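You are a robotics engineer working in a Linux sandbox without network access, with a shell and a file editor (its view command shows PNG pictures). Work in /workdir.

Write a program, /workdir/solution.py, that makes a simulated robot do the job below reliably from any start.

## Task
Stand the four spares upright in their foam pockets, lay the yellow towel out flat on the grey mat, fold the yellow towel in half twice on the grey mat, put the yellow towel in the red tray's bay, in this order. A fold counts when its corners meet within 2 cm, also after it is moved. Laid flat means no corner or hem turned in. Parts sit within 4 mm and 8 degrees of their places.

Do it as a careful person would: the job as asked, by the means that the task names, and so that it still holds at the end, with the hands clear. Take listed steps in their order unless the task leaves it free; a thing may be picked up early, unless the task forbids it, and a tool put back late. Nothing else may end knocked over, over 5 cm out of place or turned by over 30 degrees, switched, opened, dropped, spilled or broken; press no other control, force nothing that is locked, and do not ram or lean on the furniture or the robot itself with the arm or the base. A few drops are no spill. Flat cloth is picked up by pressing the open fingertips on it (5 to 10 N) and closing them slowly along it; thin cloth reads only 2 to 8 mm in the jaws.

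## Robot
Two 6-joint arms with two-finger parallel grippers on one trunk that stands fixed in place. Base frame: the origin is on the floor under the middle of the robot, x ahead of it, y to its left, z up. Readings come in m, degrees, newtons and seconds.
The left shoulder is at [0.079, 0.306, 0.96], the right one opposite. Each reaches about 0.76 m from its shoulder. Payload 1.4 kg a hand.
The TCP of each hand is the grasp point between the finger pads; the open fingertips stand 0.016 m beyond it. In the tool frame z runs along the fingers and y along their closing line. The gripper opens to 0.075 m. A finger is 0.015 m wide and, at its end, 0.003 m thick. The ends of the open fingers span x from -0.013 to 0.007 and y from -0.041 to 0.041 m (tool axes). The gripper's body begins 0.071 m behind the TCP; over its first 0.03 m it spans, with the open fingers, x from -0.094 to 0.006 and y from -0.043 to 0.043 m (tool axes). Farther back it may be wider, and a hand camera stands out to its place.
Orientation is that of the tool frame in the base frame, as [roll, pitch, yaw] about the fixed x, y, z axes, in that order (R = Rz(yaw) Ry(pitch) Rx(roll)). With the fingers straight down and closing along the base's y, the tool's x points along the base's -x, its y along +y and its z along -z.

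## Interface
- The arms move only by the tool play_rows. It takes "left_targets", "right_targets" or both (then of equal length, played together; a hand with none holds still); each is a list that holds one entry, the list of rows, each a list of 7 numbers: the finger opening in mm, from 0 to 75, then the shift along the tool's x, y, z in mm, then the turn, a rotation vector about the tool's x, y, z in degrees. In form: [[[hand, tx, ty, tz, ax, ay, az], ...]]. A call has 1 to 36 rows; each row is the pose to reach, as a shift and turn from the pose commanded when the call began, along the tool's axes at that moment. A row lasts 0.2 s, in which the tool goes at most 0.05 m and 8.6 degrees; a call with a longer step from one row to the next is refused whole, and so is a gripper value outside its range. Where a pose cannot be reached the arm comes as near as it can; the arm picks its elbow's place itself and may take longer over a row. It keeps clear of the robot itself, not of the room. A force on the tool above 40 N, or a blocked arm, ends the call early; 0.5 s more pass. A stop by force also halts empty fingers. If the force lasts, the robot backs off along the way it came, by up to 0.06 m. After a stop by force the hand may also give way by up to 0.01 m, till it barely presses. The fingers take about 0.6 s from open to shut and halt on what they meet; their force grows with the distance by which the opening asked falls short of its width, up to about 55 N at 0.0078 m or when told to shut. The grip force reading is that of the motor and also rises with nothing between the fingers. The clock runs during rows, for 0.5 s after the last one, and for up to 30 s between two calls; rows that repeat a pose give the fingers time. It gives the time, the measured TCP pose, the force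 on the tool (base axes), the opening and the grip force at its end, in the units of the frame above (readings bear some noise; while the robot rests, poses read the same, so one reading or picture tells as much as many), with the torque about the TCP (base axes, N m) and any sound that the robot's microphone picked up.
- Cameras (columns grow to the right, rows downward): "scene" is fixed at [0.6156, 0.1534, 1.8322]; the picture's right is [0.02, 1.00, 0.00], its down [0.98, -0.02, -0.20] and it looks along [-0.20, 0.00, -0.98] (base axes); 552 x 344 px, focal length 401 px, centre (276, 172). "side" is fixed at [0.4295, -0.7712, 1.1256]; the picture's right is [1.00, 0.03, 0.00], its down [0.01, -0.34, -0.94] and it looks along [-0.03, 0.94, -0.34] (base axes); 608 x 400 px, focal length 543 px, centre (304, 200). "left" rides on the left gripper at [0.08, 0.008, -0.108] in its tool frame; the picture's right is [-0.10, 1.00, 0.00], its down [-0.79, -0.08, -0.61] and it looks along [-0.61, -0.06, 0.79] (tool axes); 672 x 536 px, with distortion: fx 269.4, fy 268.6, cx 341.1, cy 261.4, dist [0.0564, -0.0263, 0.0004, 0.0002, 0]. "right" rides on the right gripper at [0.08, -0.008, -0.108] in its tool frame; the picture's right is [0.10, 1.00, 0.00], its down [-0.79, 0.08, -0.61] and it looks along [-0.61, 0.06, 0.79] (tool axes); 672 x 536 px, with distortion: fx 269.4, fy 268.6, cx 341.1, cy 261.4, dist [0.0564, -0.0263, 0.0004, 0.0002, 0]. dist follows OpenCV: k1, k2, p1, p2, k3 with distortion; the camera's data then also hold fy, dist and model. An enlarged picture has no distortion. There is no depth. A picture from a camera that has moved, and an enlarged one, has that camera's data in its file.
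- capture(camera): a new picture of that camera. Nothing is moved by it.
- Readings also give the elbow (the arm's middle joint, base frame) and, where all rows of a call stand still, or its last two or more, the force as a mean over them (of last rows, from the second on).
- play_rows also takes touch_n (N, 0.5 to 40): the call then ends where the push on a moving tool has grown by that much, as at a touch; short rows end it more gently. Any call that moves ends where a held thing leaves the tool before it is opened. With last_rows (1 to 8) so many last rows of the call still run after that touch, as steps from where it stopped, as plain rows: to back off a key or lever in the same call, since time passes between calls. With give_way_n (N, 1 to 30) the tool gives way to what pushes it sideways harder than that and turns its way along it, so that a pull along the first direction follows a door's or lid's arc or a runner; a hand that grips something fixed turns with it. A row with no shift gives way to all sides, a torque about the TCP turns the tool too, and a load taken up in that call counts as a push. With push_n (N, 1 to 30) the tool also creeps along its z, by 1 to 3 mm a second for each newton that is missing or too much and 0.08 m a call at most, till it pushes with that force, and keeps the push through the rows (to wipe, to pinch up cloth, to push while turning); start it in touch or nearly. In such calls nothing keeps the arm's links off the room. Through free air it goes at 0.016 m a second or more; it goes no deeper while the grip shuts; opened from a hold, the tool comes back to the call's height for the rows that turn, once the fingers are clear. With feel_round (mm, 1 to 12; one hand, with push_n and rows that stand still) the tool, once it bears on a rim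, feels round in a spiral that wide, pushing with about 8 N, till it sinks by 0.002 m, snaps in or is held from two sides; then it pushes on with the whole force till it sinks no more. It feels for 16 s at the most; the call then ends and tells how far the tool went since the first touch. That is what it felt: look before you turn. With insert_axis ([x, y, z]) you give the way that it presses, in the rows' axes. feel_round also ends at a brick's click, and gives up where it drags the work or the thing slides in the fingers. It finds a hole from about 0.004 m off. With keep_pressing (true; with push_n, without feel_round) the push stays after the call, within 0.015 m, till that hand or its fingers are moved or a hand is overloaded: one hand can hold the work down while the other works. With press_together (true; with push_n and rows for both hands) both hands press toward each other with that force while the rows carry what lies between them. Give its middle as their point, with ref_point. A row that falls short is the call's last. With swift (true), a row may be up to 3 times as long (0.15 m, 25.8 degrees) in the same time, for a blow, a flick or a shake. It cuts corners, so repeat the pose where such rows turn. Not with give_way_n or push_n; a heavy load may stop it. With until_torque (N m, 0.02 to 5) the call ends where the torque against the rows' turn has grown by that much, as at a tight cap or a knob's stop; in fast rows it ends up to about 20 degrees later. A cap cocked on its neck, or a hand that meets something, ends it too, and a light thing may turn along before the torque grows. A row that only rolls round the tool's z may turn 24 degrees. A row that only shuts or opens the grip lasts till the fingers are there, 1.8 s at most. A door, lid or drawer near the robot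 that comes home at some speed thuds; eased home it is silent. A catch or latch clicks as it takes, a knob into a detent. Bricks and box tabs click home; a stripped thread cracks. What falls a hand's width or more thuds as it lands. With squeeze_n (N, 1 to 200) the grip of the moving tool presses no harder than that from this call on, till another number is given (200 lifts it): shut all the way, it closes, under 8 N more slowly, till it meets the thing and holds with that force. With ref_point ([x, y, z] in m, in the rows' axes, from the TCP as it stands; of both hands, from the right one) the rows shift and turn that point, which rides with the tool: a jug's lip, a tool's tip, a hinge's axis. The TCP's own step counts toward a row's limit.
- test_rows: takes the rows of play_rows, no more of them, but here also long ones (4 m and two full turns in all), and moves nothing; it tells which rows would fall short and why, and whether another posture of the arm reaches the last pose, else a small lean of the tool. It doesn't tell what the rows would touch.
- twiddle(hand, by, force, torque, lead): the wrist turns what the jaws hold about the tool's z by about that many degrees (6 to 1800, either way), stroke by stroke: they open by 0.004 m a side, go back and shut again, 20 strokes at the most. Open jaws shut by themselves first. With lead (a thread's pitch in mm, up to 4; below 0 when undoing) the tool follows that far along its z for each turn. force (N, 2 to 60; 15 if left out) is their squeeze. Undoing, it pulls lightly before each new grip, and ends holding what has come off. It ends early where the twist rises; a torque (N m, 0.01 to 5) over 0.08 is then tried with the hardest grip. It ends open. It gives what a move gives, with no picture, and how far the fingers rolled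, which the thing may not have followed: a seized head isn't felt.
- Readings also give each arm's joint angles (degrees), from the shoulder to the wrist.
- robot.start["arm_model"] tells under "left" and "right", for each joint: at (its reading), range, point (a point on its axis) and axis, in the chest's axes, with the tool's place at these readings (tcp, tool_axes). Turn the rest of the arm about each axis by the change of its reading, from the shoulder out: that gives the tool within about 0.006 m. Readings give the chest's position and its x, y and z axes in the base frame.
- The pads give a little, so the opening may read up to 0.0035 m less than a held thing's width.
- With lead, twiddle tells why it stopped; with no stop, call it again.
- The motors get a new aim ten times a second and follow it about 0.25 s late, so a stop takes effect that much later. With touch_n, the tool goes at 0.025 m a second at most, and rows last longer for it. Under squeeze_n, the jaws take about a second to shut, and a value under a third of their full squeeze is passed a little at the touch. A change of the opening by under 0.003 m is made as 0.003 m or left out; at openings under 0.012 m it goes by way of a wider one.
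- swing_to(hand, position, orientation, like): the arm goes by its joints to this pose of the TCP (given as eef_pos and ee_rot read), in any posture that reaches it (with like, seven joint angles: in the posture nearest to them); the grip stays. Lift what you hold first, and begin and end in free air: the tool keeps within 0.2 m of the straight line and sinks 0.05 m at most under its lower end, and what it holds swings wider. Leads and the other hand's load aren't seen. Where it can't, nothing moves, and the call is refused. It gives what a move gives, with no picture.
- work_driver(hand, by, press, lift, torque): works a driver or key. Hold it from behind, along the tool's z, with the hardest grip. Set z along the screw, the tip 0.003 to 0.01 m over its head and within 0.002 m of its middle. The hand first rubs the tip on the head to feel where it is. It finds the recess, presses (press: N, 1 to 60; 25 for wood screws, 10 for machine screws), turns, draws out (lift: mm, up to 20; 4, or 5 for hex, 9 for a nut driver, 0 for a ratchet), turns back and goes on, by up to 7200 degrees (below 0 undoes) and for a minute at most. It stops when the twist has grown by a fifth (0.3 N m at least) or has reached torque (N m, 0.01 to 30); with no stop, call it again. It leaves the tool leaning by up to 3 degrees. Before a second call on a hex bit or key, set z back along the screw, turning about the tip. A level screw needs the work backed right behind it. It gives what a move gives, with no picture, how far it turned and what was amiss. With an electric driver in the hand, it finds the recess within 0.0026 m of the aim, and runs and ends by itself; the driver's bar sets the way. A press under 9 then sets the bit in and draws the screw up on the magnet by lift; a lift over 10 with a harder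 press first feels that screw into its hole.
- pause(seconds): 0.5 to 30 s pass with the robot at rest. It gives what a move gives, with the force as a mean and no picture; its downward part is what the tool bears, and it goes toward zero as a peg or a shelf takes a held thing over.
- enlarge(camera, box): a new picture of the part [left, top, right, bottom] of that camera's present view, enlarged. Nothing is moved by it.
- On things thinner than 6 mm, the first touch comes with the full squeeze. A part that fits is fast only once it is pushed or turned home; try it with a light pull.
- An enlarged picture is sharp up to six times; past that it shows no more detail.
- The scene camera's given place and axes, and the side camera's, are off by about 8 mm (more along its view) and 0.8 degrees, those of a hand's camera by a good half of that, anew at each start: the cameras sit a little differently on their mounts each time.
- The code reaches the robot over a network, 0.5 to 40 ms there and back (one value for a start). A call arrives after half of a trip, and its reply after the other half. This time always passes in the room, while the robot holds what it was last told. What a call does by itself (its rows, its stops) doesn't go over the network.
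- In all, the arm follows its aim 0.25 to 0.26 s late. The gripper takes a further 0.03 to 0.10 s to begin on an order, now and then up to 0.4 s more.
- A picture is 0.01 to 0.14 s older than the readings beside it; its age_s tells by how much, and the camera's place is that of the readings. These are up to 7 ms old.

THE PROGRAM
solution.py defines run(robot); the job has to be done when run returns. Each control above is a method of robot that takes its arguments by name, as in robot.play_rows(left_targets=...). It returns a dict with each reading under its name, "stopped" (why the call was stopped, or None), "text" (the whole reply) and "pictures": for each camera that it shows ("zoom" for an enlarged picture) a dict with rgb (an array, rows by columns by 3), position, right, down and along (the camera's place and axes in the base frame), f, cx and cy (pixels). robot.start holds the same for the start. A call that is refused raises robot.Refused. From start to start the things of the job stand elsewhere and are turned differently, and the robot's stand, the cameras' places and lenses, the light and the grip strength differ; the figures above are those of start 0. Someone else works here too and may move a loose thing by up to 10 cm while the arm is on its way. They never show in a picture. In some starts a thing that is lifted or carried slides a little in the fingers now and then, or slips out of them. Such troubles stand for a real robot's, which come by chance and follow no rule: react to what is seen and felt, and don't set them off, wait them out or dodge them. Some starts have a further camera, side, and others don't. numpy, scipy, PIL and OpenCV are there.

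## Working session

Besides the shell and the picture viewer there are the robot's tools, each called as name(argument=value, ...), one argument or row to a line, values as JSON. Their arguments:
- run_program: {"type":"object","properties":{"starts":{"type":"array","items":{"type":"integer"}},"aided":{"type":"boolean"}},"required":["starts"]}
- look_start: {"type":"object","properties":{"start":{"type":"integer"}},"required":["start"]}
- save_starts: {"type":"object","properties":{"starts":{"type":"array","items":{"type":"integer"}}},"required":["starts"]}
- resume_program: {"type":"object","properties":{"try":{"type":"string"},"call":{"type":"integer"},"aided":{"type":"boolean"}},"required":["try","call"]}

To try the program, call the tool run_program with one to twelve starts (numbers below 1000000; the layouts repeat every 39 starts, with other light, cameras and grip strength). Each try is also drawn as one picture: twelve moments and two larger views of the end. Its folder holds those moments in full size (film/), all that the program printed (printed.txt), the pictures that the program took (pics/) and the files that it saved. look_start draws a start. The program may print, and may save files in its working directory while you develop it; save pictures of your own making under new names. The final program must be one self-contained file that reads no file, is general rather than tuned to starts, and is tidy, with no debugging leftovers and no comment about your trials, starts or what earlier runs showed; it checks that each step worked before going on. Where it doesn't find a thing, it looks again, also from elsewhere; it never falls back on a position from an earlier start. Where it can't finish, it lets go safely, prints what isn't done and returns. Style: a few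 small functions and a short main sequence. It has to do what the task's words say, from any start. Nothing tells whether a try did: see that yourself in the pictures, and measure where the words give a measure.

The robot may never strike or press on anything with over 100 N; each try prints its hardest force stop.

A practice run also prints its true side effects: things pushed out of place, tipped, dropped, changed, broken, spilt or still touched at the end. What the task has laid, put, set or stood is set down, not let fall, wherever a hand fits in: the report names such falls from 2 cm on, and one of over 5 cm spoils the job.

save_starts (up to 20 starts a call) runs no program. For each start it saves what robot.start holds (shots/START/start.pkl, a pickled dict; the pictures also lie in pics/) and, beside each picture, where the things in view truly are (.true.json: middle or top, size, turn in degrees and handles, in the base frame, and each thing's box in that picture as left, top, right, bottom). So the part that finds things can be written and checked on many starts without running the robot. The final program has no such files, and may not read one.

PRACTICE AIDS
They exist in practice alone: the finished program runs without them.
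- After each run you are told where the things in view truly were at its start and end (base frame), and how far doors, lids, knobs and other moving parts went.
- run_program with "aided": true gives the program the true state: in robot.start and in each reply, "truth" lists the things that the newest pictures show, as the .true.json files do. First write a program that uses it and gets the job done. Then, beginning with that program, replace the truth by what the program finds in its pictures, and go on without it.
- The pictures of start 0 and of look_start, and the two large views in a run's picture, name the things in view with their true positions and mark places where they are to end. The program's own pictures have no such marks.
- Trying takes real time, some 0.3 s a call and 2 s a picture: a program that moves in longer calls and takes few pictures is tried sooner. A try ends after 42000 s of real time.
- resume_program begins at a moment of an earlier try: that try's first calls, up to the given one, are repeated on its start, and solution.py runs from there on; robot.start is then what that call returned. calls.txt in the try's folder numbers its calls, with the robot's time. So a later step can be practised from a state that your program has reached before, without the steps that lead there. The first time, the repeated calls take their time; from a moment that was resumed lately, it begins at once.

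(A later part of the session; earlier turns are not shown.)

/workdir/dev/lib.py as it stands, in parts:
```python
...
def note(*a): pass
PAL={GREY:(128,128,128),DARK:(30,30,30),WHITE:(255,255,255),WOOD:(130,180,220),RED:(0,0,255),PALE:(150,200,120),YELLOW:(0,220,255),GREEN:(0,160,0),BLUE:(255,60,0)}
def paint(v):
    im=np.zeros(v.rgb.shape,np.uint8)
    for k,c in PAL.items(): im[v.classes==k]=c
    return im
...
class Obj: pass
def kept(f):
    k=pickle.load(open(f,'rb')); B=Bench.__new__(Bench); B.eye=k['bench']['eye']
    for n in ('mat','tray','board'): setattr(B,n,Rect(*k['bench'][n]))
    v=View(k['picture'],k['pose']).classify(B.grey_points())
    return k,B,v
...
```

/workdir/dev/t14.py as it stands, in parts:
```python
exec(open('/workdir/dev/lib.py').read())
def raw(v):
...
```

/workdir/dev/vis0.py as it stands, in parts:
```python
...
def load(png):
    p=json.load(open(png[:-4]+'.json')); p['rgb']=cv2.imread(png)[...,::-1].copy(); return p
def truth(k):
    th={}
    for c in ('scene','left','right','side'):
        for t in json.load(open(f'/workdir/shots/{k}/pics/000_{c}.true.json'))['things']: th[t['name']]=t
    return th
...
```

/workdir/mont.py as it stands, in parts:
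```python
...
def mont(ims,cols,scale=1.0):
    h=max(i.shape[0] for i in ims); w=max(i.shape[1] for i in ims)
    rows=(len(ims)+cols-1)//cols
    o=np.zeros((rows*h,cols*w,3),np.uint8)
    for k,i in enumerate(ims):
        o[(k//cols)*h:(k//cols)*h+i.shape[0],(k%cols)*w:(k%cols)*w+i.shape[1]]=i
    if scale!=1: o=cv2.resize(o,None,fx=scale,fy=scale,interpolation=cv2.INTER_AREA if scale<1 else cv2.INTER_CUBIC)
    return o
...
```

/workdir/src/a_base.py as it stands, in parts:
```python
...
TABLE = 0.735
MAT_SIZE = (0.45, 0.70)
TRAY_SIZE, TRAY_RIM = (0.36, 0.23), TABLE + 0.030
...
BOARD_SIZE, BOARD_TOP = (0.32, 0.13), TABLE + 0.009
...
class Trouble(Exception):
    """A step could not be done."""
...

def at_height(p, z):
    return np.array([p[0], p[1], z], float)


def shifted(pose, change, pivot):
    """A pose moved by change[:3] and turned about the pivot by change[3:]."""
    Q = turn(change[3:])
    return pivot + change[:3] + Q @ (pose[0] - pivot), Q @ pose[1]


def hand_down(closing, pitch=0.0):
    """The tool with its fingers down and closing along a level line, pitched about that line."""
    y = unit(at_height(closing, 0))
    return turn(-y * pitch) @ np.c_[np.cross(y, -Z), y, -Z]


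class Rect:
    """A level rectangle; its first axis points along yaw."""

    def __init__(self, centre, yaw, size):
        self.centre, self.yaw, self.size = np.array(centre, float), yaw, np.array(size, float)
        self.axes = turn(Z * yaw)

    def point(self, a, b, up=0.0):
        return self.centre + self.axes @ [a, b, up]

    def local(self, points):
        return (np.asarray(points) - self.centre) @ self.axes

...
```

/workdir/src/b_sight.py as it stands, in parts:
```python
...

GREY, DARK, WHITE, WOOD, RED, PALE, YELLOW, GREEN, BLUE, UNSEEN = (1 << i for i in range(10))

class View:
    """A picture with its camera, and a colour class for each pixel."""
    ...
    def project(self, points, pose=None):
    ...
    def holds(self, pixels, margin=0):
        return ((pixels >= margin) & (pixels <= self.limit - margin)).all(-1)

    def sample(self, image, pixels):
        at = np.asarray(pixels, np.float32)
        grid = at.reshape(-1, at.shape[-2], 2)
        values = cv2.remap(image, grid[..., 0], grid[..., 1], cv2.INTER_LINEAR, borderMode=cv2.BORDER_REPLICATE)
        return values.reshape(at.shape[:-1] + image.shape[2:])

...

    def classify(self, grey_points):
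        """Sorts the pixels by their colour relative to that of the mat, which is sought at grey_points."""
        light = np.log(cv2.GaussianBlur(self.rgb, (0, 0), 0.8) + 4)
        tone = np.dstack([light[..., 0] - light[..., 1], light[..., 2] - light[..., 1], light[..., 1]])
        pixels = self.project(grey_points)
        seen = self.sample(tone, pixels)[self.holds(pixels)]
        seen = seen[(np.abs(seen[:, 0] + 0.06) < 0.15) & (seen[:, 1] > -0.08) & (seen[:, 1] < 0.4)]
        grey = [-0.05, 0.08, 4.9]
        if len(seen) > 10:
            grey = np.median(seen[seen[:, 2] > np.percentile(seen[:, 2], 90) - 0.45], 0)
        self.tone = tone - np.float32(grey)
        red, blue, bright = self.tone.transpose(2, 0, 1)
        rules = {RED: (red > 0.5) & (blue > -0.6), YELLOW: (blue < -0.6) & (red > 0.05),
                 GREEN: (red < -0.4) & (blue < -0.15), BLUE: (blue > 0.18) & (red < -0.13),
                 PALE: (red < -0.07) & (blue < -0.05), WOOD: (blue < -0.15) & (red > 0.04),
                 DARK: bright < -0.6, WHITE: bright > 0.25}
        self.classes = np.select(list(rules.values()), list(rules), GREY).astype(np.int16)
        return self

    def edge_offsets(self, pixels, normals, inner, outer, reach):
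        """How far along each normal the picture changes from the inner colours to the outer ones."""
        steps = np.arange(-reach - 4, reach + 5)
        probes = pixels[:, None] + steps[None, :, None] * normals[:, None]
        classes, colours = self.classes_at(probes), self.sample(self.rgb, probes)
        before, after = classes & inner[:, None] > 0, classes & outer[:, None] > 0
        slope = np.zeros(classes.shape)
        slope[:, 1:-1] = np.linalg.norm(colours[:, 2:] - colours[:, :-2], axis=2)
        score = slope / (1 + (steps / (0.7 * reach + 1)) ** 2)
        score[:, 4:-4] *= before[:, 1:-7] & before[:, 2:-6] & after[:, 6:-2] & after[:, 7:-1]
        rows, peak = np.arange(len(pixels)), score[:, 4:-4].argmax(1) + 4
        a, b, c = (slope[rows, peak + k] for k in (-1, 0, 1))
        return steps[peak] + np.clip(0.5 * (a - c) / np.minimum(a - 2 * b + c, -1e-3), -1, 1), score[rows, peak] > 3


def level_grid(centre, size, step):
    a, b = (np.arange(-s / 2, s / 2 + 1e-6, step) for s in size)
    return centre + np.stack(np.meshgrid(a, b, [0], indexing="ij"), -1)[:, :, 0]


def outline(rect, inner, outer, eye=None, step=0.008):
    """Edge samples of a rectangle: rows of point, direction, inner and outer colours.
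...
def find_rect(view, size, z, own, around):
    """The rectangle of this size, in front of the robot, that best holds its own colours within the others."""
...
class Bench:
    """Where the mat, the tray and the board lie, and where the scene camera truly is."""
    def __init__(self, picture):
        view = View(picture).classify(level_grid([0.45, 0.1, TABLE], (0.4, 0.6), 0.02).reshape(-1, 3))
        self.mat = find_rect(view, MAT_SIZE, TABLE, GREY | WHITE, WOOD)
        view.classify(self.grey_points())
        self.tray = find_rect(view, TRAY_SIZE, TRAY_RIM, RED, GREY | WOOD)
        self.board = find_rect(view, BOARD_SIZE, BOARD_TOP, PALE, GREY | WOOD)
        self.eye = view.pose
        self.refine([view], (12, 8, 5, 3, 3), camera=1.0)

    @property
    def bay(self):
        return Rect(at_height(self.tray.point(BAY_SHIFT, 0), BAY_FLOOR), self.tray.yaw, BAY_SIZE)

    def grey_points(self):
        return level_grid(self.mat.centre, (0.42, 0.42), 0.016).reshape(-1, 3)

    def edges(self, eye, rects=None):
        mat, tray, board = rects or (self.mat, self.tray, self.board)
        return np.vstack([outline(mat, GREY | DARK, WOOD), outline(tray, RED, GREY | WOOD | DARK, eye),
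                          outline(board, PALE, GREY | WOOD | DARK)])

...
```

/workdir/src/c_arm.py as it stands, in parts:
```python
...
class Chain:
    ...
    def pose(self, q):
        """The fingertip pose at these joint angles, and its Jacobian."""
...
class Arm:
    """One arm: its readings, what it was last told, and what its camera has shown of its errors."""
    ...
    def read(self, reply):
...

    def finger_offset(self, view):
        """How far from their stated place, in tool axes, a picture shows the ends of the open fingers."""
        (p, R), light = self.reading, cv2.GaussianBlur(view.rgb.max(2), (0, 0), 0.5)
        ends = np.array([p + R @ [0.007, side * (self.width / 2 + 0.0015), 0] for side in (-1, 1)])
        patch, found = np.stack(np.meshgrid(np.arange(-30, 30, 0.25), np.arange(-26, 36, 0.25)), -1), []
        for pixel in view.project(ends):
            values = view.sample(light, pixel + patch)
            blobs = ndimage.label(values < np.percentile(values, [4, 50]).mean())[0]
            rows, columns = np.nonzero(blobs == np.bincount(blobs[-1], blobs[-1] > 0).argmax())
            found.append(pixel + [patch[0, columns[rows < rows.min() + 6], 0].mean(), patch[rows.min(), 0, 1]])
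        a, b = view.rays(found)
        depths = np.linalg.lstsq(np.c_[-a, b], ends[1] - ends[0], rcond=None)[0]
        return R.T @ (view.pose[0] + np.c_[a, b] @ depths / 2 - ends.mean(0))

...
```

```bash
cd /workdir; cp -r src dev/src_013; python3 - <<'EOF'
import re
def sub(path,old,new,count=1):
    s=open(path).read(); assert old in s,(path,old[:60]); open(path,'w').write(s.replace(old,new,count))
a='src/a_base.py'; b='src/b_sight.py'; c='src/c_arm.py'
sub(a,'BOARD_SIZE, BOARD_TOP','FOAM_SIZE, FOAM_SHIFT, FOAM_TOP, POCKET_FLOOR = (0.0845, 0.22), -0.1327, TABLE + 0.022, TABLE + 0.007\nBOARD_SIZE, BOARD_TOP')
sub(a,'''def at_height(p, z):
    return np.array([p[0], p[1], z], float)
''','''def at_height(p, z):
    return np.array([p[0], p[1], z], float)


def tilt(axis):
    return float(np.arccos(np.clip(axis[2], -1, 1)))


def compose(a, b):
    """Pose b, which is given in the frame of pose a, in the base frame."""
    return a[0] + a[1] @ b[0], a[1] @ b[1]


def inverse(pose):
    return -pose[1].T @ pose[0], pose[1].T


def placed(pose, points):
    return pose[0] + points @ pose[1].T


def raised(pose, height):
    return pose[0] + height * Z, pose[1]
''')
sub(b,'GREY, DARK, WHITE, WOOD, RED, PALE, YELLOW, GREEN, BLUE, UNSEEN = (1 << i for i in range(10))',
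'''GREY, DARK, WHITE, WOOD, RED, PALE, YELLOW, AMBER, GREEN, NAVY, BLUE, UNSEEN = (1 << i for i in range(12))
DULL, ANY = GREY | DARK | WHITE, UNSEEN - 1''')
s=open(b).read(); i=s.index('    def classify(self'); j=s.index('    def edge_offsets')
s=s[:i]+'''    def tones(self):
        light = np.log(cv2.GaussianBlur(self.rgb, (0, 0), 0.8) + 4)
        return np.dstack([light[..., 0] - light[..., 1], light[..., 2] - light[..., 1], light[..., 1]])

    def find_grey(self, centre, size):
        """The tone of the mat, which is sought in a square round the centre."""
        pixels = self.project(level_grid(centre, (size, size), 0.016).reshape(-1, 3))
        seen = self.sample(self.tones(), pixels)[self.holds(pixels)]
        seen = seen[(np.abs(seen[:, 0] + 0.06) < 0.15) & (seen[:, 1] > -0.08) & (seen[:, 1] < 0.4)]
        if len(seen) < 10:
            raise Trouble("the mat is not in view")
        return np.median(seen[seen[:, 2] > np.percentile(seen[:, 2], 90) - 0.45], 0)

    def classify(self, grey):
        """Sorts the pixels by their colour relative to that of the mat."""
        self.grey, self.tone = grey, self.tones() - np.float32(grey)
        red, blue, bright = self.tone.transpose(2, 0, 1)
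        rules = {RED: (red > 0.5) & (blue > -0.5), YELLOW: (blue < -0.6) & (red > 0.05),
                 AMBER: (blue < -0.47) & (red > 0.25), GREEN: (red < -0.45) & (blue < -0.25),
                 BLUE: (blue > 0.3) & (blue + 0.55 * red > 0.21), NAVY: (blue > 0.18) & (red < -0.13),
                 DARK: bright < -0.8, PALE: (red < -0.06) & (blue < -0.05), WOOD: (blue < -0.19) & (red > 0.04),
                 WHITE: (blue < -0.05) & (red < 0.14)}
        self.classes = np.select(list(rules.values()), list(rules), GREY).astype(np.int16)
        return self

'''+s[j:]
s=s.replace('''        """How far along each normal the picture changes from the inner colours to the outer ones."""''','''        """How far along each normal the picture changes from the inner colours to the outer ones.

        Where these are the same, it has to get brighter."""''')
s=s.replace('''        rows, peak = np''','''        score[:, 1:-1] *= (inner != outer)[:, None] | (colours[:, 2:, 1] > colours[:, :-2, 1])
        rows, peak = np''')
s=s.replace('''        view = View(picture).classify(level_grid([0.45, 0.1, TABLE], (0.4, 0.6), 0.02).reshape(-1, 3))
        self.mat = find_rect(view, MAT_SIZE, TABLE, GREY | WHITE, WOOD)
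        view.classify(self.grey_points())
        self.tray = find_rect(view, TRAY_SIZE, TRAY_RIM, RED, GREY | WOOD)
        self.board = find_rect(view, BOARD_SIZE, BOARD_TOP, PALE, GREY | WOOD)
''','''        view = View(picture)
        view.classify(view.find_grey([0.45, 0.1, TABLE], 0.5))
        self.mat = find_rect(view, MAT_SIZE, TABLE, GREY, WOOD)
        self.grey = view.classify(view.find_grey(self.mat.centre, 0.42)).grey
        self.tray = find_rect(view, TRAY_SIZE, TRAY_RIM, RED, GREY | WOOD)
        self.board = find_rect(view, BOARD_SIZE, BOARD_TOP, PALE | WHITE, GREY | WOOD)
''')
s=s.replace('''    def grey_points(self):
        return level_grid(self.mat.centre, (0.42, 0.42), 0.016).reshape(-1, 3)
''','''    @property
    def foam(self):
        return Rect(at_height(self.tray.point(FOAM_SHIFT, 0), FOAM_TOP), self.tray.yaw, FOAM_SIZE)
''')
s=s.replace('''outline(mat, GREY | DARK, WOOD), outline(tray, RED, GREY | WOOD | DARK, eye),
                          outline(board, PALE, GREY | WOOD | DARK)])''','''outline(mat, DULL, WOOD), outline(tray, RED, DULL | WOOD, eye),
                          outline(board, PALE | WHITE, GREY | DARK | WOOD)])''')
open(b,'w').write(s)
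sub(c,'''    def finger_offset(self, view):
        """How far from their stated place, in tool axes, a picture shows the ends of the open fingers."""
        (p, R), light = self.reading, cv2.GaussianBlur(view.rgb.max(2), (0, 0), 0.5)
''','''    def finger_offset(self, pictures):
        """How far from their stated place, in tool axes, the pictures show the ends of the open fingers."""
        view, (p, R) = View(pictures[-1]), self.reading
        light = cv2.GaussianBlur(np.float32([picture["rgb"] for picture in pictures]).max((0, 3)), (0, 0), 0.5)
''')
sub('dev/lib.py',"v=View(k['picture'],k['pose']).classify(B.grey_points())","v=View(k['picture'],k['pose']); v.classify(k['grey'] if 'grey' in k else old_grey(f,B))")
sub('dev/lib.py',"def kept(f):","""def old_grey(f,B):
    d=f.rsplit('/',1)[0]; tag=f.split('_')[-1][:-4]
    if tag=='near': tag=glob.glob(f"{d}/v{int(f.split('/v')[-1][:3])-1:03d}_*")[0].split('_')[-1][:-4]
    k=pickle.load(open(sorted(glob.glob(f'{d}/v*_{tag}.pkl'))[0],'rb')); return View(k['picture'],k['pose']).find_grey(B.mat.centre,0.42)
def kept(f):""")
sub('dev/lib.py',"BLUE:(255,60,0)}","BLUE:(255,60,0),NAVY:(120,40,0),AMBER:(0,130,255)}")
EOF
cat > dev/t15.py <<'EOF'
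exec(open('/workdir/dev/lib.py').read())
for k in (6,9,16,19,2,7,14,17,3,13,21,22):
    for h,ns in (('left',(1,3,5)),('right',(2,4,6))):
        Ks=[pickle.load(open(glob.glob(f'runs/013_start{k}/v{n:03d}_*.pkl')[0],'rb')) for n in ns]
        a=Obj(); a.reading=Ks[-1]['arms'][h]['reading']; a.width=Ks[-1]['arms'][h]['width']
        print(k,h,(Arm.finger_offset(a,[K['picture'] for K in Ks])*1000).round(1),end='   ')
    print()
ims=[]
for k in range(26):
    S=pickle.load(open(f'shots/{k}/start.pkl','rb')); T=truth(k); B=Bench(S['pictures']['scene']); M=np.array(T['grey mat']['top'])
    rel=lambda p:B.mat.local(p)[:2]
    print(k,B.support,'mat',((B.mat.centre-M)[:2]*1000).round(),'tray',((rel(B.tray.centre)-(T['red call-out tray']['centre']-M)[:2])*1000).round(),round(np.degrees(B.tray.yaw-B.mat.yaw),1),'board',((rel(B.board.centre)-(T['narrow spares board']['centre']-M)[:2])*1000).round(),round(np.degrees(B.board.yaw-B.mat.yaw)-T['narrow spares board']['yaw']-90,1))
for k in (6,9,16,14,17,21):
    for n in (7,13,18,20):
        K,B,v=kept(glob.glob(f'runs/013_start{k}/v{n:03d}_*.pkl')[0]); ims.append(cv2.resize(paint(v),(450,300),interpolation=cv2.INTER_AREA))
cv2.imwrite('v/a.png',mont(ims,4))
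EOF
python3 dev/t15.py
```

```text
6 left [-2.9 -4.4  4. ]   6 right [-5.9 -3.9  4.8]   
9 left [ 3.   1.9 -6.9]   9 right [ 2.2 -0.7  2.3]   
16 left [ 1.7  1.1 -3.3]   16 right [-3.7  0.1 -7.3]   
19 left [-1.1 -0.6 -0.4]   19 right [-1.3 -1.4  2.9]   
2 left [-2.8  3.1 -3.3]   2 right [ 2.1 -0.7 -4.9]   
7 left [-8.6 -0.2  4.1]   7 right [-3.7  0.3  1.3]   
14 left [ 1.6 -3.6 -0.6]   14 right [-8.7 -4.   3.3]   
17 left [ 8.  -5.8 -7.3]   17 right [ 2.7 -0.3 -1.2]   
3 left [-2.6 -2.2  0.5]   3 right [-2.4 -1.8  1.3]   
13 left [-4.8 -0.8 -0.3]   13 right [ 1.8 -2.1 -0.3]   
21 left [-9.  -2.4 -3.7]   21 right [3.5 2.4 0.1]   
22 left [  0.4  -3.2 -10.1]   22 right [-12.6   2.3   2.8]   
0 327 mat [-16.  10.] tray [-0.  1.] 0.4 board [-1.  0.] -0.4
1 363 mat [-1.  5.] tray [-1. -1.] 0.1 board [-1.  0.] 0.2
2 352 mat [ -6. -18.] tray [-1.  0.] -0.1 board [-1.  2.] -0.3
3 375 mat [ 9. -4.] tray [-0. -1.] 0.0 board [-1. -1.] 0.5
4 313 mat [-5. -3.] tray [-1.  1.] -0.1 board [-1.  1.] 0.0
5 335 mat [ 4. -3.] tray [-3.  1.] -0.1 board [-1.  1.] 0.3
6 356 mat [-6.  2.] tray [-3.  1.] 0.2 board [-1.  0.] -0.2
7 361 mat [-2.  8.] tray [-1. -1.] 0.1 board [2. 2.] -0.6
8 296 mat [-12.  -7.] tray [-1.  1.] 0.0 board [659. -55.] 90.0
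9 264 mat [ 6. 16.] tray [-2.  2.] -0.1 board [-2. -1.] 0.0
10 376 mat [4. 6.] tray [-1. -0.] 0.1 board [0. 1.] 0.0
11 324 mat [ -4. -10.] tray [-2.  1.] -0.0 board [-1.  2.] -0.4
12 330 mat [-7.  4.] tray [-0. -1.] -0.1 board [0. 0.] 0.3
13 355 mat [-9. -8.] tray [-1. -1.] 0.0 board [-0.  1.] 0.2
14 342 mat [ 4. -1.] tray [-1.  1.] -0.1 board [0. 1.] -0.3
15 341 mat [-7. -2.] tray [-2.  0.] 0.0 board [1. 0.] 0.0
16 350 mat [-14.  16.] tray [-2. -1.] 0.2 board [3. 1.] -0.2
17 334 mat [19. 22.] tray [-2. -0.] 0.1 board [-1.  0.] 0.0
18 367 mat [-3.  2.] tray [0. 0.] -0.0 board [-1.  1.] 0.3
19 200 mat [ 6. -1.] tray [-3.  1.] -0.2 board [-43. 373.] -15.8
20 356 mat [  3. -13.] tray [-2.  0.] -0.0 board [-1.  1.] -0.3
21 325 mat [  6. -10.] tray [ 0. -1.] -0.2 board [-1. -1.] -0.4
22 366 mat [18.  5.] tray [-1.  0.] -0.0 board [ 3. -0.] -0.1
23 340 mat [2. 3.] tray [-1. -1.] -0.0 board [-1.  0.] 0.3
24 349 mat [13. -9.] tray [-2.  1.] -0.2 board [2. 1.] -0.2
25 277 mat [ -3. -18.] tray [ 3. -4.] 0.3 board [0. 0.] 0.2
```

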